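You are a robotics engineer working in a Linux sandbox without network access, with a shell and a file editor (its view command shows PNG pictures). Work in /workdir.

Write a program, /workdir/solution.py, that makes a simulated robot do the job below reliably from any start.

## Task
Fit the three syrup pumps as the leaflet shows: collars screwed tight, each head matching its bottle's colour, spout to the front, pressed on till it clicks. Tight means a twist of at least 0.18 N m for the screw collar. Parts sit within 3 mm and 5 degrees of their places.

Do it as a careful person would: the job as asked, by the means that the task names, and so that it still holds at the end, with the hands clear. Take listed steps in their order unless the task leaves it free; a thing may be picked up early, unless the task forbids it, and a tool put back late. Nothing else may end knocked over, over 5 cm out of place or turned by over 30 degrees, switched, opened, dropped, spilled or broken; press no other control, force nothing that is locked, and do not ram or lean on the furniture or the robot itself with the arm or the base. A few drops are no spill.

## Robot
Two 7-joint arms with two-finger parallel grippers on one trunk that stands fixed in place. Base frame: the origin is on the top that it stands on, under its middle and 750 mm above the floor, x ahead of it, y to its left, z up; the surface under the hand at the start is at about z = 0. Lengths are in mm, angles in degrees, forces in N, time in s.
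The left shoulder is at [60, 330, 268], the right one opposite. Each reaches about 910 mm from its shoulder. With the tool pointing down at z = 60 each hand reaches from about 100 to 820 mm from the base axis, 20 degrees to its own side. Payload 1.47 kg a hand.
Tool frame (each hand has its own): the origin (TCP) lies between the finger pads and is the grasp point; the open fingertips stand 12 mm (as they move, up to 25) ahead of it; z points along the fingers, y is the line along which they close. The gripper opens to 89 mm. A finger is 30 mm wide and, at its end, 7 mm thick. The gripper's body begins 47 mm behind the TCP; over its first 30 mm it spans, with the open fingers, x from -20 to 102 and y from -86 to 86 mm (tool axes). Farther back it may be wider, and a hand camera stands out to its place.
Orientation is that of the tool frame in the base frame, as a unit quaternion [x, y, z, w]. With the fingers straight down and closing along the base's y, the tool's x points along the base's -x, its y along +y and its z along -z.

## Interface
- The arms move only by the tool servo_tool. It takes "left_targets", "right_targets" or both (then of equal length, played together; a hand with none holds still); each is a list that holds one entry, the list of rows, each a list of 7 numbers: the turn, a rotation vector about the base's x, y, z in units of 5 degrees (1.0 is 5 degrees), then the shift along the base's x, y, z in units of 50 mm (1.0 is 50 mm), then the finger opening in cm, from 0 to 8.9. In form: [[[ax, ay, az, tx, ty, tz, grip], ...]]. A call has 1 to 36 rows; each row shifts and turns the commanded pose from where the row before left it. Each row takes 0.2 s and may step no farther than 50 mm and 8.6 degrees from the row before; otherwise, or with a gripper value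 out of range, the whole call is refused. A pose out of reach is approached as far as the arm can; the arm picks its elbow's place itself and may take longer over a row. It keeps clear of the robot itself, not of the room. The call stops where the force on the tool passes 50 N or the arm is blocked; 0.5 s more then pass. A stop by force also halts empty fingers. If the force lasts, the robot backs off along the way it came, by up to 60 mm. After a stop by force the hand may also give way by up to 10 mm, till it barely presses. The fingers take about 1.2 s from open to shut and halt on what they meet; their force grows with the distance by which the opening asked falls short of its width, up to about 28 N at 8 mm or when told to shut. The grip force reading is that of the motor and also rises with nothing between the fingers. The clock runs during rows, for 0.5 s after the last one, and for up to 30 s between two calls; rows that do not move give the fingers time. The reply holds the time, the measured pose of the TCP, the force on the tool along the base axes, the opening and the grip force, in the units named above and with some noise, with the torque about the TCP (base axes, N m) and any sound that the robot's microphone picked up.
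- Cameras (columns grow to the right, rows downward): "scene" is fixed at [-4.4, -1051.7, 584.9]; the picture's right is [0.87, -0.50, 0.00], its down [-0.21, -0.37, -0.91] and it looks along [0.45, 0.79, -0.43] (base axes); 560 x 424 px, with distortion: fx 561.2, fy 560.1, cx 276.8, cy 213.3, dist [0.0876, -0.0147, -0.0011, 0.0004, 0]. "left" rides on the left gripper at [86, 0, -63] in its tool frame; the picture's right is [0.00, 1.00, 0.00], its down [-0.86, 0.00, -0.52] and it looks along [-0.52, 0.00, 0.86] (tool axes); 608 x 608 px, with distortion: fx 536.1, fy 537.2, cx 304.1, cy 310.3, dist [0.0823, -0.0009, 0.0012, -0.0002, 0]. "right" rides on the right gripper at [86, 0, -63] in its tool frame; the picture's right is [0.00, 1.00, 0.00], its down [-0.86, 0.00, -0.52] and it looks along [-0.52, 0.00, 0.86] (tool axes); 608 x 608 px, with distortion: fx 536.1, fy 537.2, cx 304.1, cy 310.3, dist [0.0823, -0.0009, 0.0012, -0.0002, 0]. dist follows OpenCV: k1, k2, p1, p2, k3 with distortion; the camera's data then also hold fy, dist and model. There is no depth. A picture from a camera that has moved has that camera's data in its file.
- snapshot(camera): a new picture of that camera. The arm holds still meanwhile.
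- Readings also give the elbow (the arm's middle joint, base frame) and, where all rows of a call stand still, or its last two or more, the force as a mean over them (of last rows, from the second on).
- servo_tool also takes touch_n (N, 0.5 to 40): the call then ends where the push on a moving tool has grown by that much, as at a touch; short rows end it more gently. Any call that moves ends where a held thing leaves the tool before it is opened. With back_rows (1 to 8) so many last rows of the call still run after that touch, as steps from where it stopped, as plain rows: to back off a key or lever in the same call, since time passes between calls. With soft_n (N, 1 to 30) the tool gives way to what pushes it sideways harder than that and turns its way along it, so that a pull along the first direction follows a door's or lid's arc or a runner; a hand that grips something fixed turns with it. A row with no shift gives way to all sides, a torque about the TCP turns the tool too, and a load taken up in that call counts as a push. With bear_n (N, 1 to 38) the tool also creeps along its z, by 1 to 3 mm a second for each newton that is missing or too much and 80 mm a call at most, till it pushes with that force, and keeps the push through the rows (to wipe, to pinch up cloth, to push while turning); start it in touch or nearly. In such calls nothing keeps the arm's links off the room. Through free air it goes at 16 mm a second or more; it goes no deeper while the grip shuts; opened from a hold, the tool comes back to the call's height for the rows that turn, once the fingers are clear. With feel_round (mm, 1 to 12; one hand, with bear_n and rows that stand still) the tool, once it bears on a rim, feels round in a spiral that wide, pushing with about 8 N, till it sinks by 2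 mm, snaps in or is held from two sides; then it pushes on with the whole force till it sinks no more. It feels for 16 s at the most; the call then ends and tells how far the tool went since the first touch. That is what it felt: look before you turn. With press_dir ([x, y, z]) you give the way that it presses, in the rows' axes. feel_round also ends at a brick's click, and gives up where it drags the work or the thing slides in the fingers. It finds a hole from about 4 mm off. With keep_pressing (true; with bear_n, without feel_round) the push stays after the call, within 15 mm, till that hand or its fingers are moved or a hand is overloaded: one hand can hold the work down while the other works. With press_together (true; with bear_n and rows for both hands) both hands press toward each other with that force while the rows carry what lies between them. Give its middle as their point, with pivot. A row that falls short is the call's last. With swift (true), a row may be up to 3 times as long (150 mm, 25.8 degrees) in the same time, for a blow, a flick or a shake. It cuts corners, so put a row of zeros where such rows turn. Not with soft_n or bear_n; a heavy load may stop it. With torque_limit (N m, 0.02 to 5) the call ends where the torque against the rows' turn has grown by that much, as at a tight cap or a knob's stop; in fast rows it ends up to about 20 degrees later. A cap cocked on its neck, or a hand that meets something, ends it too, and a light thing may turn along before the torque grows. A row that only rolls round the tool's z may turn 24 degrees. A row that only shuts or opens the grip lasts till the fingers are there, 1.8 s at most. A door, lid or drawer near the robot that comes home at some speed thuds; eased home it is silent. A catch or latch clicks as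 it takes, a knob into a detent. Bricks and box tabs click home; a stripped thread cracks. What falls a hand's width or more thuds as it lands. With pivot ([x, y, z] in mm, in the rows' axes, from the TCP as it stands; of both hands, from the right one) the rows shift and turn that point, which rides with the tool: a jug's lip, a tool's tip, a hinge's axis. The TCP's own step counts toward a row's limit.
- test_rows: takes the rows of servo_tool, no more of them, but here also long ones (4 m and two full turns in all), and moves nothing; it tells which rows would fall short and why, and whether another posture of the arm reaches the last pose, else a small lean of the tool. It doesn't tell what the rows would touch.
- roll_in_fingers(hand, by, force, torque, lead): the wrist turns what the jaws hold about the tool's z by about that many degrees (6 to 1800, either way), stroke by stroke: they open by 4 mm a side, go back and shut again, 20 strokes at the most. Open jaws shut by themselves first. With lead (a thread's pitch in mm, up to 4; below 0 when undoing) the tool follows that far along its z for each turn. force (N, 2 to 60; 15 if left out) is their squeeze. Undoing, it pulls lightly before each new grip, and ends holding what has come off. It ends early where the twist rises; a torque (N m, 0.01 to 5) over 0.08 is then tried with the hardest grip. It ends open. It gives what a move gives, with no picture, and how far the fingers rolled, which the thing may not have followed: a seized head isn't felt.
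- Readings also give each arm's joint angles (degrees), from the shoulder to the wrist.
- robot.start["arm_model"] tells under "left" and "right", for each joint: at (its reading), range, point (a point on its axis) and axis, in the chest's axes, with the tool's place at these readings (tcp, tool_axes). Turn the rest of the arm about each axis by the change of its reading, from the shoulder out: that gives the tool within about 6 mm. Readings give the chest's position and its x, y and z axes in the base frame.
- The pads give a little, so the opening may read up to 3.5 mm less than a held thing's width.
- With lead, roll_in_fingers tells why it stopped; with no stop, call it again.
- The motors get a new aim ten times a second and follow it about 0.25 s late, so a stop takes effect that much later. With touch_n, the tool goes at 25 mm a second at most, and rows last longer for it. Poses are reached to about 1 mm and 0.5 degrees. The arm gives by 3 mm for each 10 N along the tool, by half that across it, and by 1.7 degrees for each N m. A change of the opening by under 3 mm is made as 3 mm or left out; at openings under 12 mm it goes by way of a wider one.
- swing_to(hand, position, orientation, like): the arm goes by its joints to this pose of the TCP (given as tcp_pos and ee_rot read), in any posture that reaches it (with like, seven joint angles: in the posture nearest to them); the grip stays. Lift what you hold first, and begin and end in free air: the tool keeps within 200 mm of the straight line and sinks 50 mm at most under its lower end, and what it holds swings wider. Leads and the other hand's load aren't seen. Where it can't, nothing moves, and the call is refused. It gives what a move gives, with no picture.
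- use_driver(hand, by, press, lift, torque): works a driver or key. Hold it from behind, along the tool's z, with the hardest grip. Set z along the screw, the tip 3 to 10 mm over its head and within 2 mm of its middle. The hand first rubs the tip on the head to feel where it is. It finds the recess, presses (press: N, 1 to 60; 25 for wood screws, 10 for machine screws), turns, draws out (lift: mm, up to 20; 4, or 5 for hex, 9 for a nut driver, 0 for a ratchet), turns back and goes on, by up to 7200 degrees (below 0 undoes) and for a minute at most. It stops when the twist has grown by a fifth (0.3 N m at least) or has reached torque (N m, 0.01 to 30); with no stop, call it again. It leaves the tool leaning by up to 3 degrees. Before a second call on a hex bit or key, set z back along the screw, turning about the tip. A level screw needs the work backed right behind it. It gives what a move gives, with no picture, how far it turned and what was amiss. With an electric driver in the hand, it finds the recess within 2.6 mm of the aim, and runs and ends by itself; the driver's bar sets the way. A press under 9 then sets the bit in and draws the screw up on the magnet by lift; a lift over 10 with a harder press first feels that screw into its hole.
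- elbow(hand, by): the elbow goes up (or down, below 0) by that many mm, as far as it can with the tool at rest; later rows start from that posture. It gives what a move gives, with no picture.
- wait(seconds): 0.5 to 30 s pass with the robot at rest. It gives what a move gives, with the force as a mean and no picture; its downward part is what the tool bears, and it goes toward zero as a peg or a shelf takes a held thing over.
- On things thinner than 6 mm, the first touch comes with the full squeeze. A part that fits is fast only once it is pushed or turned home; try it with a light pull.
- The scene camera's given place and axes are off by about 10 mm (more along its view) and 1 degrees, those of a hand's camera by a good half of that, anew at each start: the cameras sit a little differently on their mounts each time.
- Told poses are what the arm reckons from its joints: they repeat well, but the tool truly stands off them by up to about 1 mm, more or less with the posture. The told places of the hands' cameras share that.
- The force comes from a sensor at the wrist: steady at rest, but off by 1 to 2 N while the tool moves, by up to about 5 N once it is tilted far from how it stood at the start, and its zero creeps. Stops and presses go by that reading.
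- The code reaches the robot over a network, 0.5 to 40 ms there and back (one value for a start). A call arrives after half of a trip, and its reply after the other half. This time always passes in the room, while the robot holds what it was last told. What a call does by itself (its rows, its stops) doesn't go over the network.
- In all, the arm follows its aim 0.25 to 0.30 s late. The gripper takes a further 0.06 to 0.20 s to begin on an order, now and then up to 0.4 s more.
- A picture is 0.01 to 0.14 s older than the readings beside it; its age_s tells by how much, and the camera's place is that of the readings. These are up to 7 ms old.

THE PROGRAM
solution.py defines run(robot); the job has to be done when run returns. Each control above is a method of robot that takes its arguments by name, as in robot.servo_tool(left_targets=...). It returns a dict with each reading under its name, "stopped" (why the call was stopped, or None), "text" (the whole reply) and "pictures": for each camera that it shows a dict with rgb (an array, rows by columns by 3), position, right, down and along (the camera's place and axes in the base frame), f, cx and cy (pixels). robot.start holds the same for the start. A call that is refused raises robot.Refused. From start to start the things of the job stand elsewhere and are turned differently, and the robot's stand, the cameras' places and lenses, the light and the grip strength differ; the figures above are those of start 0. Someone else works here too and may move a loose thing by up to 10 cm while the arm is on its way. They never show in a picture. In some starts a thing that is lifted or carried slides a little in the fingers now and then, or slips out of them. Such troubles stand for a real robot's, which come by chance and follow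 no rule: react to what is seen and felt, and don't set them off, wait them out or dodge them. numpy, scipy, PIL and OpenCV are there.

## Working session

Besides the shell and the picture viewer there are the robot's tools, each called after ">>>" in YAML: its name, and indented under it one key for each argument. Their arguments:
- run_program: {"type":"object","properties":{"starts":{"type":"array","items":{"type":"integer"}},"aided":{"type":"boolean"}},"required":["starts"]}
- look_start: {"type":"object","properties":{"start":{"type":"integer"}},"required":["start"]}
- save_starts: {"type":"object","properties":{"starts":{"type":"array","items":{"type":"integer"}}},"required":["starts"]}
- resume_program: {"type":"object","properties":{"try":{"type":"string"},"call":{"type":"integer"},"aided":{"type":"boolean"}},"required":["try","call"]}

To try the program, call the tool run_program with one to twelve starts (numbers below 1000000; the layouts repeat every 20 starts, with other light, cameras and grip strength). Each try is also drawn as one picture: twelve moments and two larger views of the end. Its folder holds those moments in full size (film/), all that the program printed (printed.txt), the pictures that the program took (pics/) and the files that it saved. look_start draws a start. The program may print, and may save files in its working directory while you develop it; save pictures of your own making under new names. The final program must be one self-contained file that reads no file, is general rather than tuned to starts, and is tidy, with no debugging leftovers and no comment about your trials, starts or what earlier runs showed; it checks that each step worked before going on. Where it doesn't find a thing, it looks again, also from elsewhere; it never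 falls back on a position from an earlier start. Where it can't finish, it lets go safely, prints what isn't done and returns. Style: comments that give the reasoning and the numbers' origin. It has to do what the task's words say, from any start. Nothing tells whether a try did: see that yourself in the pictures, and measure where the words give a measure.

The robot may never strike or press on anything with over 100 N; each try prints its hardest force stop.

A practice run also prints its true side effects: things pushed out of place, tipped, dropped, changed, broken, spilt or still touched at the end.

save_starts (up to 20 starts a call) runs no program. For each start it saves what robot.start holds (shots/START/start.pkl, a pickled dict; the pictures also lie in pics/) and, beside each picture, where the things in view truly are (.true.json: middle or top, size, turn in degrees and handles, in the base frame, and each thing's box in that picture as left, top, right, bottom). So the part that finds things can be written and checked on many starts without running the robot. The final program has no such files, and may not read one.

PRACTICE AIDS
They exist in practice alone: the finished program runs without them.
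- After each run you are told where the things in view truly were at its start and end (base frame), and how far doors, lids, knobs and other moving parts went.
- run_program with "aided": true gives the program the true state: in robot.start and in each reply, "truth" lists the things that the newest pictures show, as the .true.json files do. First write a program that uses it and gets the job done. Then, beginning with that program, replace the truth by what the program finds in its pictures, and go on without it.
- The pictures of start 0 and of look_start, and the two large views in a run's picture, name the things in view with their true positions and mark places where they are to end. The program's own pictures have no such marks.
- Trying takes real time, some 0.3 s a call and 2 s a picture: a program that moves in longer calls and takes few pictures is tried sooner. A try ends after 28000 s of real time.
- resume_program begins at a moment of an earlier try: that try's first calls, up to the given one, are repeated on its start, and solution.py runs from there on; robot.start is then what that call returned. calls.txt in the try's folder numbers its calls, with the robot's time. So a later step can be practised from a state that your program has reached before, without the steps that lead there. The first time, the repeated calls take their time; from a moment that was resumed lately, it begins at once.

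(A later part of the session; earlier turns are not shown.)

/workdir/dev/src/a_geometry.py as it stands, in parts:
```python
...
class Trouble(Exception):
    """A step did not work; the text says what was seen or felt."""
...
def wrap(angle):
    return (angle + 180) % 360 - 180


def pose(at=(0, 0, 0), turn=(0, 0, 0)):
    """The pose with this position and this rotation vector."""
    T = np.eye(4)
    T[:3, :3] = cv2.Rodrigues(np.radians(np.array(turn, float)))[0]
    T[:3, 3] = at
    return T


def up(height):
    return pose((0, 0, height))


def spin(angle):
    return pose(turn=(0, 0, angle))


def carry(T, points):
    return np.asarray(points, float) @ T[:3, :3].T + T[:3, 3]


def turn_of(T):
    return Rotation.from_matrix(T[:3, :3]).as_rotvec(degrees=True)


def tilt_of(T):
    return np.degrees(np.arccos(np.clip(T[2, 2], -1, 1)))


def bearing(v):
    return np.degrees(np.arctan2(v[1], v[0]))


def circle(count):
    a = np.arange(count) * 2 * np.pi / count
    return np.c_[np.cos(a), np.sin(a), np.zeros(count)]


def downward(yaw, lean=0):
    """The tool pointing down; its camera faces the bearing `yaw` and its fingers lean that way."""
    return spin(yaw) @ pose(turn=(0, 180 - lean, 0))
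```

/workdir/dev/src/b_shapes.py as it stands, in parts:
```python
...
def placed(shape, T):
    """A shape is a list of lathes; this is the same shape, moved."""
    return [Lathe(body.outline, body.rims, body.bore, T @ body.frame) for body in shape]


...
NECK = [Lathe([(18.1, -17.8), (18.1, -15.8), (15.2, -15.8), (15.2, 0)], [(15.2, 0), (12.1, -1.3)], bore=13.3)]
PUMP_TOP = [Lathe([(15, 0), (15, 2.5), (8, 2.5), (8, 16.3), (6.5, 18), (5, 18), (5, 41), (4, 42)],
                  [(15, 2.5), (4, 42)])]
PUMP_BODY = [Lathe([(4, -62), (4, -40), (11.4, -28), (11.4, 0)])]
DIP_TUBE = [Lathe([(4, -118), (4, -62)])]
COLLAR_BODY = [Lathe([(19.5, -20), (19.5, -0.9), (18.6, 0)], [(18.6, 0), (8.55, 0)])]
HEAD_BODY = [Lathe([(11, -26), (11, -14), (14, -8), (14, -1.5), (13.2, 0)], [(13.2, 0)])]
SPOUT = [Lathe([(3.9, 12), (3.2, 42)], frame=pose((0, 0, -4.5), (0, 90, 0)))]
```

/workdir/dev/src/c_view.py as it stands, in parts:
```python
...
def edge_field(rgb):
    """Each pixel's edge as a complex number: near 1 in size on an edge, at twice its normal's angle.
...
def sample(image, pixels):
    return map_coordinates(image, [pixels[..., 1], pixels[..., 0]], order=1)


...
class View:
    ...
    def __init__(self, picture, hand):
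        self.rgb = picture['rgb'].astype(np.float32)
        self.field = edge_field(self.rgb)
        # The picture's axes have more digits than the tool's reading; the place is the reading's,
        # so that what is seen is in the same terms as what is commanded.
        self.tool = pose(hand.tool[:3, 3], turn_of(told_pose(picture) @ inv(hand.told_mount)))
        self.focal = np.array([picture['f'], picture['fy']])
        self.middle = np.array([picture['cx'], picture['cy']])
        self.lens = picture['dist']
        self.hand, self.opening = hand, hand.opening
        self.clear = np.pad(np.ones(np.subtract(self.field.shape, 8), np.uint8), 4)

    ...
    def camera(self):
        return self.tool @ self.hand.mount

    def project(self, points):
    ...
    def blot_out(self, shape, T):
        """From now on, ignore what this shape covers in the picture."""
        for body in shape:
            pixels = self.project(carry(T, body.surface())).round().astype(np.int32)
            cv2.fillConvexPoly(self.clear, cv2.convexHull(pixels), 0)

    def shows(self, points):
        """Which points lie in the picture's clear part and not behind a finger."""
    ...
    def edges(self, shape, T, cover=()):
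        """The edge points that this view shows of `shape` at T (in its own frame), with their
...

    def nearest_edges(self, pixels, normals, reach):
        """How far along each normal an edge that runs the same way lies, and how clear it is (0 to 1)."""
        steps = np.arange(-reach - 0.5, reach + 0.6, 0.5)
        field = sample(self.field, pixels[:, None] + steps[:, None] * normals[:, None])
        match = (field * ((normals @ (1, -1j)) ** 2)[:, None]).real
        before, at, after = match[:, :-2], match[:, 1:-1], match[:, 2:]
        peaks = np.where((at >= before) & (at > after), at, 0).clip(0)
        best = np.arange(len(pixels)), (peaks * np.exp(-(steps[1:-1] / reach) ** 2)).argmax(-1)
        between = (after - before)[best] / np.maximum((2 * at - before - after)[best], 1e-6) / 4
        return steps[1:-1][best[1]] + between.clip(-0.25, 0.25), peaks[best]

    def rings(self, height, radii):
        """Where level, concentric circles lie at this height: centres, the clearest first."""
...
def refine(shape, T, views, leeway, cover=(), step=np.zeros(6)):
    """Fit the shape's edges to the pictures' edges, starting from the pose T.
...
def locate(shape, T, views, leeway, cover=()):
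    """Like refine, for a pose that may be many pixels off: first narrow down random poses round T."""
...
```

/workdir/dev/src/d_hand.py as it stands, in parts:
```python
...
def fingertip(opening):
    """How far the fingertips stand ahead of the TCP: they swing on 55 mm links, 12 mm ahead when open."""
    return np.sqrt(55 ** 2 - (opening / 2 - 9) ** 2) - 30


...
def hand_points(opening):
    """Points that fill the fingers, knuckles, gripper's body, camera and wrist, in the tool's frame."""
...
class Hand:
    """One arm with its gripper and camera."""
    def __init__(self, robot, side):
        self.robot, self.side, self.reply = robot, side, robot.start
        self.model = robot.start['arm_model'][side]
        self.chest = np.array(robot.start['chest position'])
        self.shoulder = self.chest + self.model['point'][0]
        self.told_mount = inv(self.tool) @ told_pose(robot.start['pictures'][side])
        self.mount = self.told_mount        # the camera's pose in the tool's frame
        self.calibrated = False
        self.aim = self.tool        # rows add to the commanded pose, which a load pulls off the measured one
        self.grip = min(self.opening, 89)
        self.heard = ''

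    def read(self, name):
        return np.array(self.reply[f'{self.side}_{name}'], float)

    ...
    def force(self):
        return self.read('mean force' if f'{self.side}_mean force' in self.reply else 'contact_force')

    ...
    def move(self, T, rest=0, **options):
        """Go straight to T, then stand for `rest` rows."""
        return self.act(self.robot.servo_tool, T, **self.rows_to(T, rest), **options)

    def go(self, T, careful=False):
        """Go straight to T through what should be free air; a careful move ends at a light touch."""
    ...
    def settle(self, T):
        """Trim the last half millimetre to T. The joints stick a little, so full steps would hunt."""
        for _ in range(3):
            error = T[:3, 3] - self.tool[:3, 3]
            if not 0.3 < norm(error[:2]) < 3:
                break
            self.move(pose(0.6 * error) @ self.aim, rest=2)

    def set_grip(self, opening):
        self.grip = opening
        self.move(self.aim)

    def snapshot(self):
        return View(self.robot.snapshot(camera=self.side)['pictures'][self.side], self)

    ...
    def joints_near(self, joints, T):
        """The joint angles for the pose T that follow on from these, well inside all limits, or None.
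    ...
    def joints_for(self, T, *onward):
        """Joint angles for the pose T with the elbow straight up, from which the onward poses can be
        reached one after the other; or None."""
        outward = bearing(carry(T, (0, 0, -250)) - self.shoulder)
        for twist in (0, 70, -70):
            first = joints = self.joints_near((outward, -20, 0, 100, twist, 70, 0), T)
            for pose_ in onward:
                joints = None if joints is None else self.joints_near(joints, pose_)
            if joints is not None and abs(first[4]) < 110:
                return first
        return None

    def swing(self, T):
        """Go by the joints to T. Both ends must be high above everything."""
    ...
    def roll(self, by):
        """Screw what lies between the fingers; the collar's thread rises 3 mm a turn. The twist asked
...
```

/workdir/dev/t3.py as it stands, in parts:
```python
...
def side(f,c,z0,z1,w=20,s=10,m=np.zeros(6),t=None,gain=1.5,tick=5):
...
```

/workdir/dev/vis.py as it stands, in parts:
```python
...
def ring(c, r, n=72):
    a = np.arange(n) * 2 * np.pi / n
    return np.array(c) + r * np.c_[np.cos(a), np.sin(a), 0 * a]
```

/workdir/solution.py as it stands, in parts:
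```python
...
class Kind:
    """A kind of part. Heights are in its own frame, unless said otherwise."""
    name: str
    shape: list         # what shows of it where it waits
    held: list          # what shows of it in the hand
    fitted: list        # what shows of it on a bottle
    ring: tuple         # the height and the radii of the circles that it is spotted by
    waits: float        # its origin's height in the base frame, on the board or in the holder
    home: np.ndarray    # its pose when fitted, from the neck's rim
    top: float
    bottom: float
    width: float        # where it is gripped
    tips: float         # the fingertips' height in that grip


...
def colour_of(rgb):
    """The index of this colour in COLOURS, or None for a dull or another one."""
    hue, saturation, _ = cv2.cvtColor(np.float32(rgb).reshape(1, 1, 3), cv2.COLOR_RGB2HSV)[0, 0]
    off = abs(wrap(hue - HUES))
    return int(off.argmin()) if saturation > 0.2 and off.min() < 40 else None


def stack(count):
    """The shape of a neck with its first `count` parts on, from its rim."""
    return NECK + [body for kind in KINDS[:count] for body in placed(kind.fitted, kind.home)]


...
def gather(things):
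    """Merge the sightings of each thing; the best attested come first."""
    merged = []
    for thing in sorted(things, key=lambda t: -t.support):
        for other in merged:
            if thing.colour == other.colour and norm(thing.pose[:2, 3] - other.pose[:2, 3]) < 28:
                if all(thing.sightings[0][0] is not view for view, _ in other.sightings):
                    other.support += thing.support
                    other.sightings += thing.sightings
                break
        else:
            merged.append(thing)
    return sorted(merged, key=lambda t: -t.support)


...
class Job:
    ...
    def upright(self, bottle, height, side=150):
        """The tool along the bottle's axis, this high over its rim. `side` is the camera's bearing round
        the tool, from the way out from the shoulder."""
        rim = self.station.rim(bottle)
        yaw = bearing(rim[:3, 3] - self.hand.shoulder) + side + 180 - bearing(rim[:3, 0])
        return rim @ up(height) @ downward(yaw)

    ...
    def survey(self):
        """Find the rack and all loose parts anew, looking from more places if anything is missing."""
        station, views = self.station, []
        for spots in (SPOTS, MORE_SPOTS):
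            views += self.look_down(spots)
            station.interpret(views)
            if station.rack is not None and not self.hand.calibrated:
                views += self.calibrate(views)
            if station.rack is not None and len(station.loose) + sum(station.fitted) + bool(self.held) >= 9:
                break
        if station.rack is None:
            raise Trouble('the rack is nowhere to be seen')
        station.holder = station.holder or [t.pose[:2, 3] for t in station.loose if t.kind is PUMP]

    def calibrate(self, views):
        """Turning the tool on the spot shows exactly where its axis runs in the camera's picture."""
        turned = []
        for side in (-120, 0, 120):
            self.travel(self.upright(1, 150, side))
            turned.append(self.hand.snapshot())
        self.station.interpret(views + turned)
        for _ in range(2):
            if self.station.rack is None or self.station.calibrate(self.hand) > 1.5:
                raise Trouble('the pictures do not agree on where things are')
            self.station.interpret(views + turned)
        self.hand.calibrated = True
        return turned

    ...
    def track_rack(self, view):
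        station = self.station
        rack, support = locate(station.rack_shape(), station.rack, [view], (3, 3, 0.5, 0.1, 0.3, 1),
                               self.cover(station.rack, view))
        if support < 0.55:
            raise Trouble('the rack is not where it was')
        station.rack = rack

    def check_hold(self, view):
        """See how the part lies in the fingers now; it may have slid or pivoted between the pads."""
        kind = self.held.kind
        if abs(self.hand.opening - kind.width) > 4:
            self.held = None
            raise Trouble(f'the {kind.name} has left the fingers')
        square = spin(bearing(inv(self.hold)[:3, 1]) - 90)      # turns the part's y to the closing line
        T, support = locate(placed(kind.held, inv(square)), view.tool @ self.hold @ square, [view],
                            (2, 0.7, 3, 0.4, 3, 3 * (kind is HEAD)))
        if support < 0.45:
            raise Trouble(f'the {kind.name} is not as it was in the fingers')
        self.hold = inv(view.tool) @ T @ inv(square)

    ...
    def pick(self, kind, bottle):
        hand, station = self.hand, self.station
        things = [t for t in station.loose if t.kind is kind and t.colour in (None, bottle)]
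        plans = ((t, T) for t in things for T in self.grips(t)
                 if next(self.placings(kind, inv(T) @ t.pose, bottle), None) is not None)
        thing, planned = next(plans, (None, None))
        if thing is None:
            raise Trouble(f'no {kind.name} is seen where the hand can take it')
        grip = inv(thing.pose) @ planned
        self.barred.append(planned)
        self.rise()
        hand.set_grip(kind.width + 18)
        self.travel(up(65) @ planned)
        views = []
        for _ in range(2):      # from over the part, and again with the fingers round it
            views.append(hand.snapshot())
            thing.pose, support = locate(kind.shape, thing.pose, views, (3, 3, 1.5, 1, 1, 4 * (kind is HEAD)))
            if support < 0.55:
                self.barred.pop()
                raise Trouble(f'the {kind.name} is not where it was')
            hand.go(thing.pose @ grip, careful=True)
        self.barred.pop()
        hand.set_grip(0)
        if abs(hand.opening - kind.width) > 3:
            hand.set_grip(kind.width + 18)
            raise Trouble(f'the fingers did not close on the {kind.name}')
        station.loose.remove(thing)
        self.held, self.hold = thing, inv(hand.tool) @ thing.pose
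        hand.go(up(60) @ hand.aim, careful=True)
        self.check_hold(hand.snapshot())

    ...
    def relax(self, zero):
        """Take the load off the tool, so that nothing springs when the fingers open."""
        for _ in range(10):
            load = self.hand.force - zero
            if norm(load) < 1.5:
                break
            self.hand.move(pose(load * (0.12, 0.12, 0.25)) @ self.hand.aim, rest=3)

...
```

```bash
cd /workdir/dev; python3 - <<'E'
def sub(p, a, b):
    s=open(p).read(); assert s.count(a)==1, (p, a, s.count(a)); open(p,'w').write(s.replace(a,b))
sub('src/c_view.py','''    def nearest_edges(self''','''    def match(self, shape, T, cover=()):
        """How well the picture's edges agree with those of the shape at T, without any fitting."""
        points, normals = self.edges(shape, T, cover)
        return (sample(self.soft_field, self.project(carry(T, points))) @ (normals @ (1, -1j)) ** 2).real / (len(points) + 10)

    def nearest_edges(self''')
sub('src/c_view.py','''        self.field = edge_field(self.rgb)
''','''        self.field = edge_field(self.rgb)
        self.soft_field = gaussian_filter(self.field, 1.2)
''')
sub('src/d_hand.py','''            for pose_ in onward:
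                joints = None if joints is None else self.joints_near(joints, pose_)
''','''            for goal in onward:
                joints = None if joints is None else self.joints_near(joints, goal)
''')
E
cat > src/e_station.py <<'E'
# ---------------------------------------------------------------- the station

@dataclass(eq=False)
class Kind:
    """A kind of part. Heights are in its own frame, unless said otherwise."""
    name: str
    whole: list         # its shape
    waiting: list       # what it is spotted by where it waits
    fitted: list        # what shows of it on a bottle
    ring: tuple         # the height and the radii of the circles on it that show from above
    waits: float        # its origin's height in the base frame, on the board or in the holder
    home: np.ndarray    # its pose when fitted, from the neck's rim
    perch: float        # how far over home it rests till it is fastened
    grips: tuple        # where it can be gripped, the best first: the height of the pads, and the width

    @functools.cached_property
    def surface(self):
        return np.vstack([body.surface() for body in self.whole])


PUMP = Kind('pump', PUMP_TOP + PUMP_BODY + DIP_TUBE, PUMP_TOP + PUMP_BODY, PUMP_TOP, (2.5, (15,)),
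            130, up(0), 0, ((11, 16), (34, 10)))
COLLAR = Kind('collar', COLLAR_BODY, COLLAR_BODY, COLLAR_BODY, (0, (8.55, 19)),
              28, up(7), 7.5, ((-10, 39),))
HEAD = Kind('head', HEAD_BODY + SPOUT, HEAD_BODY, HEAD_BODY + SPOUT, (0, (13.5,)),
            34, up(56) @ spin(-90), 6, ((-10, 28), (-30, 22)))
KINDS = (PUMP, COLLAR, HEAD)

# Seen from the front, the leaflet shows red, yellow and green from left to right. The rack's x runs
# that way, so its front is -y; its origin is the middle neck's rim.
COLOURS = ('red', 'yellow', 'green')
HUES = np.array([352, 44, 140])
PITCH = 95
BOARD = 8               # its thickness
RIM_HEIGHT = 142        # 143 on the board, a little less where the rack overhangs it
WORK_AREA = ((60, 700), (-680, 460))
SEEN = 0.55             # the least support that counts as a sighting


@dataclass(eq=False)
class Thing:
    """A part, or a bottle (kind None). Each sighting is a view and the pixel of the thing's origin in it."""
    kind: Kind
    colour: int
    pose: np.ndarray
    support: float = 0
    sightings: tuple = ()


def colour_of(rgb):
    """The index of this colour in COLOURS, or None for a dull or another one."""
    hue, saturation, _ = cv2.cvtColor(np.float32(rgb).reshape(1, 1, 3), cv2.COLOR_RGB2HSV)[0, 0]
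    off = abs(wrap(hue - HUES))
    return int(off.argmin()) if saturation > 0.2 and off.min() < 40 else None


def stack(count):
    """The shape of a neck with its first `count` parts on, from its rim."""
    return NECK + [body for kind in KINDS[:count] for body in placed(kind.fitted, kind.home)]


def leeway_of(kind, T, level, height, tilt, turn):
    """The leeway for a part at T, in its own frame, from that along and about the base's axes."""
    shifts, turns = (norm(T[:3, :3].T * base, axis=1) for base in ((level, level, height), (tilt, tilt, turn)))
    return (*shifts, *turns[:2], turns[2] * (kind is HEAD))


def turned_to_spout(T, views):
    """The head's pose T, turned about its axis to where the views show a spout's edges."""
    return max((T @ spin(angle) for angle in range(0, 360, 3)),
               key=lambda T: sum(view.match(SPOUT, T, HEAD_BODY) for view in views))


def gather(things):
    """Merge the sightings of each thing; the best attested come first."""
    merged = []
    for thing in sorted(things, key=lambda t: -t.support):
        for other in merged:
            if thing.colour == other.colour and norm(thing.pose[:2, 3] - other.pose[:2, 3]) < 28:
                if all(thing.sightings[0][0] is not view for view, _ in other.sightings):
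                    other.support += thing.support
                    other.sightings += thing.sightings
                break
        else:
            merged.append(thing)
    return sorted(merged, key=lambda t: -t.support)


def columns(shape, T):
    """Upright columns that cover a shape, as rows of x, y, top and radius."""
    rows = []
    for body in placed(shape, T):
        radii, heights = body.outline.T
        for height in np.linspace(heights[0], heights[-1], int(np.ptp(heights) / 10) + 2):
            radius = np.interp(height + np.arange(-5, 6), heights, radii).max()
            x, y, z = carry(body.frame, (0, 0, height))
            rows.append((x, y, z + radius * norm(body.frame[:2, 2]), radius))
    return rows


def room(points, obstacles):
    """How far the nearest of these columns is from any of the points."""
    points, obstacles = np.float32(points), np.float32(obstacles)
    x, y, z = np.moveaxis(points[:, None] - obstacles[:, :3], -1, 0)
    return np.maximum(np.hypot(x, y) - obstacles[:, 3], z).min()


class Station:
    """What is known of the rack and the parts."""

    def __init__(self):
        self.rack = None
        self.fitted = [0, 0, 0]     # how many parts are home on each bottle
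        self.loose = []
        self.held = None            # the part in the fingers; its pose is where it was taken from
        self.places = {kind: [] for kind in KINDS}      # where parts were seen waiting

    def rim(self, bottle):
        return self.rack @ pose(((bottle - 1) * PITCH, 0, 0))

    def offset(self, thing, bottle):
        """The part's pose from where it belongs on this bottle."""
        return inv(self.rim(bottle) @ thing.kind.home) @ thing.pose

    def sits_on(self, thing, bottle):
        """Whether the part sits squarely on this bottle, ready to be fastened."""
        off = self.offset(thing, bottle)
        return (thing.colour in (None, bottle) and norm(off[:2, 3]) < 3 and tilt_of(off) < 6
                and -3 < off[2, 3] < thing.kind.perch + 3.5)

    def missing(self, kind):
        """The colours (None but for heads) of the parts of this kind whose whereabouts are unknown."""
        colours = [i if kind is HEAD else None for i in range(3) if self.fitted[i] <= KINDS.index(kind)]
        for thing in [*self.loose, self.held]:
            if thing and thing.kind is kind and thing.colour in colours:
                colours.remove(thing.colour)
        return colours

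    def rack_shape(self):
        return [body for i in range(3) for body in placed(stack(self.fitted[i]), pose(((i - 1) * PITCH, 0, 0)))]

    def obstacles(self, *without):
        """Columns that cover everything known, but for these loose parts and these bottles' tops."""
        rows = [(60, side * 330, 420, 70) for side in (-1, 1)]              # the arms' bases
        rows += [(x, y, 72, 45) for x, y in self.places[PUMP]]             # the pumps' holder
        for thing in self.loose:
            rows += columns(thing.kind.whole, thing.pose) if thing not in without else []
        if self.rack is not None:
            for length, width, top in ((142, 47, -104), (134, 39, -22)):    # the tray and the bottles
                corners = itertools.product(np.linspace(16 - length, length - 16, 15), (16 - width, 0, width - 16))
                rows += [(*carry(self.rack, (x, y, top)), 17) for x, y in corners]
            for bottle in {0, 1, 2} - set(without):
                rows += columns(stack(self.fitted[bottle]), self.rim(bottle))
        return rows

    def showing(self, views, T):
        """The views that have a free line of sight to just over T."""
        at, obstacles = T[:3, 3] + (0, 0, 5), self.obstacles()
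        return [view for view in views
                if view.shows(at[None]).all() and room(np.linspace(at, view.camera[:3, 3], 80)[:60], obstacles) > 0]

    # ------------------------------------------------------------ the rack

    def spot_bottles(self, view):
        for count in set(self.fitted):
            last = KINDS[count - 1]
            height, radii = (last.home[2, 3] + last.ring[0], last.ring[1]) if count else (0, (12.2, 15.2))
            shape = [body for body in stack(count) if body.rims]
            for centre in view.rings(RIM_HEIGHT + height, radii):
                T = pose(centre) @ up(-height)
                colour = colour_of(view.colour(carry(T @ up(-24), 28 * circle(24))))
                if colour is not None and self.fitted[colour] == count:
                    T, support = refine(shape, T, [view], (3, 3, 8, 0, 0, 0))
                    if support > SEEN:
                        yield Thing(None, colour, T, support, ((view, view.project(T[:3, 3])),))

    def find_rack(self, views):
        """Any two bottles at the right distance tell the rack's pose. Returns its bottles."""
        bottles = gather([bottle for view in views for bottle in self.spot_bottles(view)])
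        pairs = [(a, b) for a, b in itertools.permutations(bottles, 2) if a.colour < b.colour
                 and abs(norm(b.pose[:2, 3] - a.pose[:2, 3]) / (b.colour - a.colour) - PITCH) < 10]
        if not pairs:
            return []
        a, b = max(pairs, key=lambda pair: pair[0].support * pair[1].support)
        T = a.pose @ spin(bearing(b.pose[:3, 3] - a.pose[:3, 3])) @ pose(((1 - a.colour) * PITCH, 0, 0))
        self.rack = refine(self.rack_shape(), T, views, (4, 4, 5, 0.5, 2, 2))[0]
        return [t for t in bottles if norm(self.rim(t.colour)[:2, 3] - t.pose[:2, 3]) < 25]

    def track_rack(self, views):
        """Follow small moves of the rack, which may also rock where it overhangs the board."""
        self.rack, support = locate(self.rack_shape(), self.rack, views, (3, 3, 0.7, 0.3, 0.7, 1))
        if support < 0.4:
            self.rack = None
            raise Trouble('the rack is not where it was')

    # ------------------------------------------------------------ the parts

    def spot_parts(self, view, kind):
        """Parts that stand upright on the board or in the holder."""
        for centre in view.rings(kind.waits + kind.ring[0], kind.ring[1]):
            colour = colour_of(view.colour(carry(pose(centre), (8 if kind is HEAD else 12) * circle(16))))
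            # What seems to lie behind something known is that thing itself, taken at a wrong height.
            if (colour is None) != (kind is HEAD) and self.showing([view], pose(centre)):
                T, support = refine(kind.waiting, pose(centre) @ up(-kind.ring[0]), [view], (3, 3, 8, 0, 0, 0))
                if support > SEEN:
                    yield Thing(kind, colour, T, support, ((view, view.project(T[:3, 3])),))

    def spot_fitted(self, kind, bottle, views):
        """The part of this kind on top of this bottle, or None."""
        rim = self.rim(bottle)
        T = rim @ kind.home @ up(kind.perch / 2)
        below = placed(stack(KINDS.index(kind)), inv(T) @ rim)
        T, support = locate(kind.fitted[:1], T, views, (0.7, 0.7, 4, 1.5, 1.5, 0), below)
        colours = [colour_of(view.colour(carry(T, 11 * circle(16)))) for view in views if view.shows(T[None, :3, 3]).all()]
        colour = max(colours, key=colours.count, default=None)
        if support < SEEN or (colour is None) == (kind is HEAD):
            return None
        if kind is HEAD:
            T = refine(kind.fitted, turned_to_spout(T, views), views, (0.3, 0.3, 0.5, 0.5, 0.5, 4))[0]
        return Thing(kind, colour, T, support)

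    def confirm(self, thing, views, leeway):
        """Fit a part to all views that should show it; a chance likeness holds in only one of them."""
        views = self.showing(views, thing.pose)
        if views and thing.colour in self.missing(thing.kind):
            shape = thing.kind.waiting
            if thing.kind is HEAD:
                shape, thing.pose = HEAD.whole, turned_to_spout(locate(shape, thing.pose, views, leeway)[0], views)
            thing.pose, thing.support = locate(shape, thing.pose, views, leeway)
            return thing.support > SEEN

    def find_parts(self, views, close_views):
        """Forget where the loose parts were, and find them on the bottles or where they wait."""
        self.loose = []
        for bottle, count in enumerate(self.fitted):
            thing = count < 3 and self.spot_fitted(KINDS[count], bottle, close_views)
            if thing and thing.colour in self.missing(thing.kind):
                self.loose.append(thing)
        for kind in KINDS:
            for thing in gather([part for view in views for part in self.spot_parts(view, kind)]):
                if self.confirm(thing, views, (2, 2, 4, 0, 0, 3)):
                    self.loose.append(thing)
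                    self.places[kind].append(thing.pose[:2, 3])

    def calibrate(self, hand, views):
        """Find the camera's mount that brings all sightings of each bottle and part to one point.
        Returns the typical misfit, in half pixels."""
        marks = self.find_rack(views)
        for kind in KINDS:
            marks += gather([part for view in views for part in self.spot_parts(view, kind)])[:3]
        marks = [t for t in marks if len(t.sightings) > 1]
        start = np.concatenate([np.zeros(6)] + [t.pose[:3, 3] for t in marks])
        heights = np.array([t.kind.waits if t.kind else RIM_HEIGHT for t in marks])
        doubt = np.array([1 if t.kind else 5 for t in marks])

        def misfit(x):
            hand.mount = hand.told_mount @ pose(x[:3], x[3:6])
            places = x[6:].reshape(-1, 3)
            pixels = [view.project(at) - seen for at, t in zip(places, marks) for view, seen in t.sightings]
            return np.concatenate([np.ravel(pixels) / 0.5, (places[:, 2] - heights) / doubt, x[:3] / 15, x[3:6]])

        if len(marks) < 4:
            return np.inf
        return np.median(abs(misfit(least_squares(misfit, start, loss='soft_l1').x)))


E
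cat > src/f_job.py <<'E'
# ---------------------------------------------------------------- the job

SPOTS = ((320, -340), (320, -120), (320, 100), (480, -80))      # these views cover the board
MORE_SPOTS = ((200, -500), (430, -440), (210, -120), (220, 120), (460, 180), (500, -240))
LEANS = (0, 12, -12, 24, -24, 40, -40, 55, -55, 70, -70, 90, -90, 125, -125)
PLAY = 18       # how much wider than a part the fingers open round it
BACK = 65       # how far the hand stands back from a part before and after a grip
ATTEMPTS = 8


class Job:
    def __init__(self, robot):
        self.hand, self.idle = Hand(robot, 'right'), Hand(robot, 'left')
        self.station = Station()
        self.hold = None        # the held part's pose in the tool's frame
        self.width = 0          # and its width between the pads
        self.tried = []         # the tool poses that were planned for the part now due

    # ------------------------------------------------------------ getting about

    def lifted(self, T, hanging=0):
        """The pose T raised to where the hand passes over the leaflet (265 high), and what hangs
        that far from it over the bottles' tops (200)."""
        return up(max(0, 280 - T[2, 3], 204 + hanging - T[2, 3])) @ T

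    def hanging(self, kind, hold):
        return norm(carry(hold, kind.surface), axis=1).max()

    def aloft(self, T):
        held = self.station.held
        return self.lifted(T, self.hanging(held.kind, self.hold) if held else 0)

    def rise(self):
        T = self.aloft(self.hand.aim)
        if T[2, 3] > self.hand.aim[2, 3] + 2:
            self.hand.go(T)

    def travel(self, T):
        self.rise()
        self.hand.swing(self.aloft(T))
        if self.hand.aim[2, 3] > T[2, 3] + 1:
            self.hand.go(T, careful=True)

    def upright(self, bottle, height, side=150):
        """The tool along the bottle's axis, this high over its rim. `side` is the camera's bearing round
        the tool, from the way out from the shoulder."""
        rim = self.station.rim(bottle)
        yaw = bearing(rim[:3, 3] - self.hand.shoulder) + side + 180 - bearing(rim[:3, 0])
        return rim @ up(height) @ downward(yaw)

    # ------------------------------------------------------------ planning

    def workable(self, options, kind, *without):
        """Of (cost, tool pose, part's pose, width) options, yield the tool poses and widths that have
        room and are in reach, the best first."""
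        obstacles, ranked = self.station.obstacles(*without), []
        for cost, T, part, width in options:
            points = hand_points(width + PLAY)
            gap = min(room(carry(end, points), obstacles) for end in (T, T @ up(-BACK)))
            tries = sum(norm(T[:3, 3] - other[:3, 3]) < 15 and norm(turn_of(inv(T) @ other)) < 25 for other in self.tried)
            if gap > 3 and tries < 2:
                # The leaflet leans behind the parts, so camera and wrist had better be on the robot's side.
                cost += max(0, 20 - gap) + 10 * tries + 1.5 * T[0, 0] - 5 * T[0, 2]
                ranked.append((cost, T, inv(T) @ part, width))
        for _, T, hold, width in sorted(ranked, key=lambda option: option[0]):
            back = T @ up(-BACK)
            if all(self.hand.joints_for(*way) is not None
                   for way in ((self.lifted(T, self.hanging(kind, hold)), T), (self.lifted(back), back, T))):
                yield T, width

    def over_floor(self, T, width, kind, part):
        """Whether the hand stays over what the part stands on: the board, or the table beside it."""
        floor = BOARD if carry(part, kind.surface)[:, 2].min() > BOARD / 2 else 0
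        return carry(T, hand_points(width))[:, 2].min() > floor + 1.5

    def grips(self, thing):
        """The pads close level on the part's sides. Leaning the hand from the part's axis gains reach
        close to the arm's base, room beside the rack, and a hold on a part that has fallen over."""
        kind, options = thing.kind, []
        upward = bearing(thing.pose[2]) if 10 < tilt_of(thing.pose) < 170 else 0
        for (rank, (height, width)), yaw, lean in itertools.product(enumerate(kind.grips), range(0, 360, 20), LEANS):
            turn = downward(upward + yaw, lean)
            if abs((thing.pose @ turn)[2, 1]) > 0.2 or (thing.pose @ turn)[2, 2] > -0.55:
                continue
            for depth in (6, 3, 0, -2):     # how far the fingertips reach past that point of the axis
                T = thing.pose @ up(height) @ turn @ up(depth - fingertip(width))
                x, y, z = carry(inv(T) @ thing.pose, kind.surface).T
                in_the_way = (abs(x) < 16.5) & (abs(y) > width / 2 + 1) & (z < fingertip(width) + 1.5) | (z < -38)
                if not in_the_way.any() and self.over_floor(T, width, kind, thing.pose):
                    # A spout that points at the camera hides the stem from it.
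                    cost = 0.3 * abs(lean) + 5 * rank - 0.5 * depth + 4 * (kind is HEAD and upward + yaw == 180)
                    options.append((cost, T, thing.pose, width))
                    break
        return self.workable(options, kind, thing)

    def placings(self, kind, hold, width, bottle):
        """The tool poses that bring a part, held so, home on the bottle. A head that can't be put on
        with its spout to the front is turned afterwards."""
        home = self.station.rim(bottle) @ kind.home
        options = [((kind is HEAD and yaw != 0) * (30 + abs(yaw) / 5), home @ spin(yaw) @ inv(hold), home @ spin(yaw), width)
                   for yaw in range(-180, 180, 15)]
        return self.workable([option for option in options if option[1][2, 2] < 0.2], kind, bottle)

    def plans(self, thing, bottle):
        """The grips on a part with which it can go straight onto the bottle."""
        for T, width in self.grips(thing):
            if next(self.placings(thing.kind, inv(T) @ thing.pose, width, bottle), None):
                yield T, width

    # ------------------------------------------------------------ looking

    def look(self, T):
        self.travel(T)
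        view = self.hand.snapshot()
        if self.station.held:
            view.blot_out(self.station.held.kind.whole, view.tool @ self.hold)
        return view

    def look_down(self, spot):
        """A picture of this spot from nearly straight above, as a list that is empty if it is out of reach."""
        turn = downward(bearing(spot - self.hand.shoulder[:2]) + 180, -20) @ pose(turn=turn_of(self.hand.mount))
        for distance in (470, 400):
            T = pose((*spot, 0)) @ turn @ up(-distance) @ inv(self.hand.mount)
            if self.hand.joints_for(self.aloft(T)) is not None:
                return [self.look(self.aloft(T))]
        return []

    def look_round(self, bottle, sides):
        return [self.look(self.aloft(self.upright(bottle, 140, side))) for side in sides]

    def survey(self):
        """Find the rack and all loose parts anew, looking from more places while anything is missing."""
        station, hand, more = self.station, self.hand, list(MORE_SPOTS)
        if not station.held:
            hand.set_grip(89)
        views = [view for spot in SPOTS for view in self.look_down(spot)]
        while not station.find_rack(views):
            if not more:
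                raise Trouble('the rack is nowhere to be seen')
            views += self.look_down(more.pop())
        # Turning the tool on the spot shows exactly where its axis runs in the camera's picture.
        close_views = self.look_round(1, (-120, 0, 120))
        views += close_views
        if not hand.calibrated:
            station.calibrate(hand, views)
            if station.calibrate(hand, views) > 1.5:
                hand.mount = hand.told_mount
                raise Trouble('the pictures do not agree on where things are')
            hand.calibrated = True
            station.find_rack(views)
        station.track_rack(close_views)
        station.find_parts(views, close_views)
        if any(map(station.missing, KINDS)) and not station.held:
            views += [view for spot in more for view in self.look_down(spot)]
            station.find_parts(views, close_views)

    def examine(self, kind, bottle):
        """Look at the part on a bottle from two sides."""
        views = self.look_round(bottle, (-120, 120))
        self.station.track_rack(views)
        thing = self.station.spot_fitted(kind, bottle, views)
        if not (thing and self.station.sits_on(thing, bottle)):
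            raise Trouble(f'the {kind.name} does not sit on its bottle')
        return thing

    def check_hold(self):
        """See how the part lies in the fingers now; it may have slid or pivoted between the pads.
        Returns the view, for whatever else it shows."""
        kind, view = self.station.held.kind, self.hand.snapshot()
        square = spin(bearing(inv(self.hold)[:3, 1]) - 90)      # turns the part's y to the closing line
        for scale in (1, 3):
            T, support = locate(placed(kind.whole, inv(square)), view.tool @ self.hold @ square, [view],
                                (2 * scale, 0.7, 3 * scale, 0.4, 3 * scale, 3 * scale * (kind is HEAD)))
            if support > SEEN:
                break
        if support < 0.45 or abs(self.hand.opening - self.width) > 4:
            raise Trouble(f'the {kind.name} is not as it was in the fingers')
        self.hold = inv(view.tool) @ T @ inv(square)
        view.blot_out(kind.whole, view.tool @ self.hold)
        return view

    # ------------------------------------------------------------ handling

    def take(self, thing, T, width):
        """Close the fingers on a part, with the tool at about T. Returns the force reading before that."""
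        hand, kind, grip = self.hand, thing.kind, inv(thing.pose) @ T
        self.tried.append(T)
        self.rise()
        hand.set_grip(width + PLAY)
        self.travel(T @ up(-BACK))
        views = []
        for _ in range(2):      # from a little way off, and again with the fingers round it
            views.append(hand.snapshot())
            shape = kind.waiting if kind is PUMP else kind.whole
            thing.pose, support = locate(shape, thing.pose, views, leeway_of(kind, thing.pose, 3, 0.7, 1, 4))
            if support < 0.5:
                raise Trouble(f'the {kind.name} is not where it was')
            hand.go(thing.pose @ grip, careful=True)
        zero = hand.force
        hand.set_grip(0)
        self.width, self.hold = width, inv(hand.tool) @ thing.pose
        if abs(hand.opening - width) > 3:
            self.release()
            raise Trouble(f'the fingers did not close on the {kind.name}')
        return zero

    def pick(self, thing, T, width):
        self.take(thing, T, width)
        self.station.loose.remove(thing)
        self.station.held = thing
        self.hand.go(up(60) @ self.hand.aim, careful=True)
        self.check_hold()

    def release(self):
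        self.hand.set_grip(self.width + PLAY)
        self.station.held = None
        self.hand.go(self.hand.tool @ up(-BACK), careful=True)

    def set_down(self, part):
        """Put the held part down at this pose."""
        self.travel(up(5) @ part @ inv(self.hold))
        self.hand.move(up(-15) @ self.hand.aim, touch_n=3)
        self.release()

    def relax(self, zero):
        """Take the load off the tool, so that nothing springs when the fingers open."""
        for _ in range(8):
            load = self.hand.force - zero
            if norm(load * (1, 1, 0.5)) < 1.2:
                break
            self.hand.move(pose(load * (0.11, 0.11, 0.3)) @ self.hand.aim, rest=3)

    def press(self, axis, zero, force):
        """Push along -axis in short steps till a click or this force. The arm gives about 1 mm for
        every 2 to 3 N, and bends sideways too, so each step also yields to the side load."""
        hand = self.hand
        for _ in range(25):
            load = hand.force - zero
            along = load @ axis
            step = 0.13 * (load - along * axis) - min(2, (force + 1 - along) / 3) * axis
            if 'snap' in hand.heard or along > force or hand.move(pose(step) @ hand.aim, rest=3):
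                break

    def line_up(self, bottle):
        """Bring the held part to just over the bottle. Returns the pose that it is to go down to."""
        hand, station, kind = self.hand, self.station, self.station.held.kind
        T, _ = next(self.placings(kind, self.hold, self.width, bottle), (None, None))
        if T is None:
            self.set_down(station.held.pose)
            raise Trouble(f'the {kind.name} cannot be brought to its bottle in this grip')
        self.tried.append(T)
        seat = inv(station.rim(bottle)) @ T @ self.hold
        top = 0 if kind is PUMP else PUMP.surface[:, 2].max()
        meets = top - kind.surface[:, 2].min() - kind.home[2, 3]        # the first possible contact, over home
        self.travel(station.rim(bottle) @ seat @ up(meets + 60) @ inv(self.hold))
        for gap in (32, 4):     # the part hides what lies less than about 30 mm under it
            view = self.check_hold()
            station.track_rack([view])
            rim = refine(stack(station.fitted[bottle]), station.rim(bottle), [view], (1, 1, 0.4, 0.3, 0.3, 0))[0]
            T = rim @ seat @ up(meets + gap) @ inv(self.hold)
            hand.go(T, careful=True)
        hand.settle(T)
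        return rim @ seat

    def put_on(self, bottle):
        """Lower the held part onto the bottle till it bears, and let go."""
        hand, kind = self.hand, self.station.held.kind
        home = self.line_up(bottle)
        axis, zero = home[:3, 2], hand.force

        def height():
            return (inv(home) @ hand.tool @ self.hold)[2, 3]

        hand.heard = ''
        hand.move(pose(-axis * (height() + 2)) @ hand.aim, touch_n=4)
        # A pump's cone and a collar round the stem find their own way; a head's socket is 14 mm deep.
        if height() > {PUMP: 30, COLLAR: 30, HEAD: 12}[kind]:
            raise Trouble(f'the {kind.name} met something on its way down')
        if kind is HEAD:        # far enough onto the stem to stay there
            self.press(axis, zero, 15)
        self.relax(zero)
        self.release()

    # ------------------------------------------------------------ the leaflet's steps

    def seat_pump(self, bottle):
        """A pump only has to rest on the neck."""
        self.examine(PUMP, bottle)

    def screw(self, collar, bottle, by):
        """Roll a collar on or off; it takes three turns. Returns whether the twist rose to the full."""
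        hand, (height, self.width) = self.hand, COLLAR.grips[0]
        height += COLLAR.home[2, 3] + self.station.offset(collar, bottle)[2, 3] - 6 + fingertip(self.width)
        hand.set_grip(self.width + PLAY)
        self.travel(self.upright(bottle, height))
        hand.settle(self.upright(bottle, height))
        try:
            return any(hand.roll(by) for _ in range(3 if by > 0 else 1))
        finally:
            self.release()

    def tighten_collar(self, bottle):
        tight = self.screw(self.examine(COLLAR, bottle), bottle, 720)
        collar = self.examine(COLLAR, bottle)
        if tight and self.station.offset(collar, bottle)[2, 3] > 2.5:
            self.screw(collar, bottle, -1260)
            raise Trouble('the collar jammed before it was down')
        if not tight:
            raise Trouble('the collar did not come tight')

    def turn_head(self, head, bottle, angle):
        hand = self.hand
        turns = [head.pose @ spin(share * angle) @ inv(head.pose) for share in (0, 0.5, 1)]
        for T, width in self.grips(head):
            if hand.joints_for(self.lifted(T), *(turn @ T for turn in turns)) is not None:
                zero = self.take(head, T, width)
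                try:
                    self.relax(zero)
                    hand.go(head.pose @ spin(angle) @ inv(head.pose) @ hand.aim)
                    self.relax(zero)
                finally:
                    self.release()
                return
        raise Trouble('the head cannot be gripped to turn it')

    def click_head(self, head, bottle):
        """The pads slip at 29 N and a head may need up to 45, so the shut fingertips press on its top."""
        hand, axis = self.hand, self.station.rim(bottle)[:3, 2]
        hand.set_grip(0)
        over = self.upright(bottle, HEAD.home[2, 3] + self.station.offset(head, bottle)[2, 3] + fingertip(0) + 5)
        self.travel(over)
        zero = hand.force
        hand.move(over @ up(10), touch_n=3)
        self.press(axis, zero, 46)
        hand.move(over, rest=1)
        self.rise()
        hand.set_grip(60)

    def fasten_head(self, bottle):
        for _ in range(7):
            head = self.examine(HEAD, bottle)
            off = self.station.offset(head, bottle)
            if abs(bearing(off[:3, 0])) > 2.5:
                self.turn_head(head, bottle, np.clip(-bearing(off[:3, 0]), -70, 70))
            elif off[2, 3] > 2:
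                self.click_head(head, bottle)
            else:
                return
        raise Trouble('the head does not go home')

    def deliver(self, kind, bottle):
        station = self.station
        things = [t for t in station.loose if t.kind is kind and t.colour in (None, bottle)]
        if any(station.sits_on(thing, bottle) for thing in things):
            return
        if not station.held:
            plan = next(((thing, *grip) for thing in things for grip in self.plans(thing, bottle)), None)
            if not plan:
                raise Trouble(f'no {kind.name} is seen where the hand can take it')
            self.pick(*plan)
        self.put_on(bottle)

    def recover(self):
        """After any trouble, look at everything again, unless a part is still held and the rack known."""
        station = self.station
        if station.held and self.hand.opening < self.width - 4:
            station.held = None
        if not station.held or station.rack is None:
            self.survey()

    def fit(self, kind, bottle):
        station, self.tried = self.station, []
        fasten = {PUMP: self.seat_pump, COLLAR: self.tighten_collar, HEAD: self.fasten_head}[kind]
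        for attempt in range(ATTEMPTS):
            try:
                if attempt or station.rack is None:
                    self.recover()
                self.deliver(kind, bottle)
                fasten(bottle)
                station.loose = [t for t in station.loose if not (t.kind is kind and station.sits_on(t, bottle))]
                station.fitted[bottle] += 1
                return
            except Trouble as trouble:
                print(f'{COLOURS[bottle].capitalize()} bottle: {trouble}.')
        if station.held:
            self.set_down(station.held.pose)

    def work(self):
        self.idle.swing(pose((250, 545, 400)) @ downward(180))      # out of the working arm's way
        for number, kind in enumerate(KINDS):
            for bottle in range(3):
                if self.station.fitted[bottle] == number:
                    self.fit(kind, bottle)
        self.rise()


def run(robot):
    job = Job(robot)
    try:
        job.work()
    except Trouble as trouble:
        print(f'Stopped: {trouble}.')
    for colour, count in zip(COLOURS, job.station.fitted):
        if count < 3:
            print(f'Not done on the {colour} bottle: {", ".join(kind.name for kind in KINDS[count:])}.')
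E
python3 - <<'E'
import pickle
L=pickle.load(open('/workdir/runs/013_start9/replay.pkl','rb'))
for n,k,r in L[8:10]: print(n, {a:(b if a not in('pictures',) else list(b)) for a,b in r.items()})
print(L[118][2]['text'])
import json
for s in range(20):
    d=pickle.load(open(f'/workdir/shots/{s}/start.pkl','rb')); print(s, d['left_tcp_pos'], d['right_tcp_pos'])
E
```

```text
servo_tool {'stopped': None, 'text': "clock: 10.6\nleft_tcp_pos: [250.0, 545.1, 400.3]\nleft_ee_rot: [1.0, 0.001, 0.0, 0.0]\nleft_contact_force: [0.2, 0.0, 0.0]\nleft_mean force: [0.14, -0.06, 0.05]\nleft_moment: [0.0, 0.02, 0.0]\nleft_gripper_width: 88.8\nleft_grip_force: 0.0\nleft_joint angles: [-44.1, -34.7, -2.8, 119.4, -1.6, 95.2, -46.5]\nleft_elbow: [-30.9, 246.1, 539.0]\nright_tcp_pos: [353.7, -340.0, 373.0]\nright_ee_rot: [0.985, -0.019, 0.173, 0.004]\nright_contact_force: [0.0, 0.6, 0.5]\nright_mean force: [-0.17, 0.52, 0.35]\nright_moment: [-0.1, 0.02, -0.05]\nright_gripper_width: 88.8\nright_grip_force: 0.0\nright_joint angles: [-1.6, -52.6, -0.1, 140.3, -0.5, 72.4, 0.7]\nright_elbow: [-141.0, -324.9, 487.9]\nright joints allow a turn about the tool's z of: [250.0, -260.0]\nchest position: [0.0, -0.0, 267.9]\nchest axes: [[1.0, 0.0, 0.0], [0.0, 1.0, 0.0], [0.0, 0.0, 1.0]]", 'clock': 10.6, 'left_tcp_pos': [250.0, 545.1, 400.3], 'left_ee_rot': [1.0, 0.001, 0.0, 0.0], 'left_contact_force': [0.2, 0.0, 0.0], 'left_mean force': [0.14, -0.06, 0.05], 'left_moment': [0.0, 0.02, 0.0], 'left_gripper_width': 88.8, 'left_grip_force': 0.0, 'left_joint angles': [-44.1, -34.7, -2.8, 119.4, -1.6, 95.2, -46.5], 'left_elbow': [-30.9, 246.1, 539.0], 'right_tcp_pos': [353.7, -340.0, 373.0], 'right_ee_rot': [0.985, -0.019, 0.173, 0.004], 'right_contact_force': [0.0, 0.6, 0.5], 'right_mean force': [-0.17, 0.52,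 0.35], 'right_moment': [-0.1, 0.02, -0.05], 'right_gripper_width': 88.8, 'right_grip_force': 0.0, 'right_joint angles': [-1.6, -52.6, -0.1, 140.3, -0.5, 72.4, 0.7], 'right_elbow': [-141.0, -324.9, 487.9], "right joints allow a turn about the tool's z of": [250.0, -260.0], 'chest position': [0.0, -0.0, 267.9], 'chest axes': [[1.0, 0.0, 0.0], [0.0, 1.0, 0.0], [0.0, 0.0, 1.0]], 'truth': [{'name': 'syrup rack', 'centre': [429.0, -32.0, 74.0], 'size': [284.0, 94.0, 135.0], 'yaw': -168.0, 'tilt': 1, 'foot_top_z': [4.0, 144.0]}, {'name': 'syrup pump', 'centre': [260.0, 127.0, 92.0], 'size': [30.0, 30.0, 160.0], 'yaw': -92.0, 'tilt': 0, 'foot_top_z': [12.0, 172.0]}, {'name': 'syrup pump', 'centre': [330.0, 125.0, 92.0], 'size': [30.0, 30.0, 160.0], 'yaw': -92.0, 'tilt': 0, 'foot_top_z': [12.0, 172.0]}, {'name': 'syrup pump', 'centre': [400.0, 123.0, 92.0], 'size': [30.0, 30.0, 160.0], 'yaw': -92.0, 'tilt': 0, 'foot_top_z': [12.0, 172.0]}, {'name': 'screw collar', 'centre': [231.0, -22.0, 18.0], 'size': [39.0, 39.0, 20.0], 'yaw': -92.0, 'tilt': 0, 'foot_top_z': [8.0, 28.0]}, {'name': 'pump head', 'centre': [297.0, -335.0, 21.0], 'size': [28.0, 66.0, 26.0], 'yaw': -72.0, 'tilt': 0, 'foot_top_z': [8.0, 34.0]}, {'name': 'screw collar', 'centre': [228.0, -102.0, 18.0], 'size': [39.0, 39.0, 20.0], 'yaw': -92.0, 'tilt': 0, 'foot_top_z': [8.0, 28.0]}, {'name': 'pump head', 'centre': [208.0, -315.0, 21.0], 'size': [28.0, 66.0, 26.0], 'yaw': -127.0, 'tilt': 0, 'foot_top_z': [8.0, 34.0]}, {'name': 'screw collar', 'centre': [226.0, -182.0, 18.0], 'size': [39.0, 39.0, 20.0], 'yaw': -92.0, 'tilt': 0, 'foot_top_z': [8.0, 28.0]}, {'name': 'pump head', 'centre': [397.0, -348.0, 21.0], 'size': [28.0, 66.0, 26.0], 'yaw': -32.0, 'tilt': 0, 'foot_top_z': [8.0, 34.0]}, {'name': 'leaflet', 'centre':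 [581.0, -406.0, 133.0], 'size': [420.0, 193.0, 265.0], 'yaw': -92.0, 'tilt': 0, 'foot_top_z': [0.0, 265.0]}, {'name': 'short blue board', 'centre': [303.0, -104.0, 4.0], 'size': [600.0, 300.0, 8.0], 'yaw': -92.0, 'tilt': 0, 'foot_top_z': [0.0, 8.0]}], 'pictures': []}
snapshot {'stopped': None, 'text': 'taken', 'taken': '', 'truth': [{'name': 'syrup rack', 'centre': [429.0, -32.0, 74.0], 'size': [284.0, 94.0, 135.0], 'yaw': -168.0, 'tilt': 1, 'foot_top_z': [4.0, 144.0]}, {'name': 'syrup pump', 'centre': [260.0, 127.0, 92.0], 'size': [30.0, 30.0, 160.0], 'yaw': -92.0, 'tilt': 0, 'foot_top_z': [12.0, 172.0]}, {'name': 'syrup pump', 'centre': [330.0, 125.0, 92.0], 'size': [30.0, 30.0, 160.0], 'yaw': -92.0, 'tilt': 0, 'foot_top_z': [12.0, 172.0]}, {'name': 'syrup pump', 'centre': [400.0, 123.0, 92.0], 'size': [30.0, 30.0, 160.0], 'yaw': -92.0, 'tilt': 0, 'foot_top_z': [12.0, 172.0]}, {'name': 'screw collar', 'centre': [231.0, -22.0, 18.0], 'size': [39.0, 39.0, 20.0], 'yaw': -92.0, 'tilt': 0, 'foot_top_z': [8.0, 28.0]}, {'name': 'pump head', 'centre': [297.0, -335.0, 21.0], 'size': [28.0, 66.0, 26.0], 'yaw': -72.0, 'tilt': 0, 'foot_top_z': [8.0, 34.0]}, {'name': 'screw collar', 'centre': [228.0, -102.0, 18.0], 'size': [39.0, 39.0, 20.0], 'yaw': -92.0, 'tilt': 0, 'foot_top_z': [8.0, 28.0]}, {'name': 'pump head', 'centre': [208.0, -315.0, 21.0], 'size': [28.0, 66.0, 26.0], 'yaw': -127.0, 'tilt': 0, 'foot_top_z': [8.0, 34.0]}, {'name': 'screw collar', 'centre': [226.0, -182.0, 18.0], 'size': [39.0, 39.0, 20.0], 'yaw': -92.0, 'tilt': 0, 'foot_top_z': [8.0, 28.0]}, {'name': 'pump head', 'centre': [397.0, -348.0, 21.0], 'size': [28.0, 66.0, 26.0], 'yaw': -32.0, 'tilt': 0, 'foot_top_z': [8.0, 34.0]}, {'name': 'leaflet', 'centre': [581.0, -406.0, 133.0], 'size': [420.0, 193.0, 265.0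], 'yaw': -92.0, 'tilt': 0, 'foot_top_z': [0.0, 265.0]}, {'name': 'short blue board', 'centre': [303.0, -104.0, 4.0], 'size': [600.0, 300.0, 8.0], 'yaw': -92.0, 'tilt': 0, 'foot_top_z': [0.0, 8.0]}], 'pictures': ['right']}
clock: 166.9
left_tcp_pos: [249.9, 544.6, 400.2]
left_ee_rot: [1.0, 0.001, 0.0, 0.0]
left_contact_force: [0.5, 0.5, -0.5]
left_moment: [-0.09, 0.06, 0.0]
left_gripper_width: 88.8
left_grip_force: 0.1
left_joint angles: [-44.0, -34.7, -2.8, 119.5, -1.6, 95.2, -46.4]
left_elbow: [-30.9, 246.1, 539.0]
right_tcp_pos: [431.5, -32.3, 226.3]
right_ee_rot: [0.025, 1.0, -0.003, -0.006]
right_contact_force: [-0.4, 0.4, 0.2]
right_moment: [-0.06, -0.05, 0.0]
right_gripper_width: 0.0
right_grip_force: 21.8
right_joint angles: [40.7, 1.9, -2.1, 114.9, 0.3, 63.9, -138.7]
right_elbow: [107.9, -290.9, 559.0]
right joints allow a turn about the tool's z of: [310.0, -30.0]
chest position: [0.0, -0.0, 267.9]
chest axes: [[1.0, 0.0, 0.0], [0.0, 1.0, 0.0], [0.0, 0.0, 1.0]]
stopped in row 3 (right hand): the held thing left the tool; the commanded pose is now the measured one
0 [462.3, -7.8, 361.0] [371.3, -387.3, 414.3]
1 [456.0, 82.4, 400.0] [368.5, -279.9, 360.3]
2 [340.1, 193.7, 414.9] [373.0, -119.8, 320.0]
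3 [371.4, 122.7, 350.2] [373.6, -117.0, 336.6]
4 [462.4, 16.3, 369.9] [353.3, -299.1, 343.1]
5 [376.4, 108.1, 326.2] [341.1, -191.6, 411.7]
6 [361.4, 151.1, 409.1] [381.3, -90.2, 331.7]
7 [514.5, 31.3, 314.9] [341.7, -311.8, 388.9]
8 [526.7, 88.7, 360.1] [321.2, -223.8, 368.4]
9 [381.9, 86.9, 331.7] [326.6, -216.1, 373.6]
10 [318.6, 36.8, 383.9] [355.5, -296.0, 399.3]
11 [370.7, 125.7, 398.8] [330.0, -211.1, 391.9]
12 [378.9, 98.6, 414.9] [410.4, -214.2, 326.8]
13 [456.1, 74.9, 404.3] [312.0, -237.2, 395.9]
14 [389.5, 38.9, 315.0] [373.3, -274.0, 321.0]
15 [347.6, 180.8, 343.2] [342.5, -189.8, 381.0]
16 [493.4, -6.6, 310.6] [357.3, -293.9, 342.1]
17 [376.4, 108.1, 347.7] [375.3, -271.7, 356.1]
18 [391.4, -23.5, 388.2] [311.9, -471.0, 374.6]
19 [318.3, 36.3, 401.4] [361.4, -290.0, 314.5]
```

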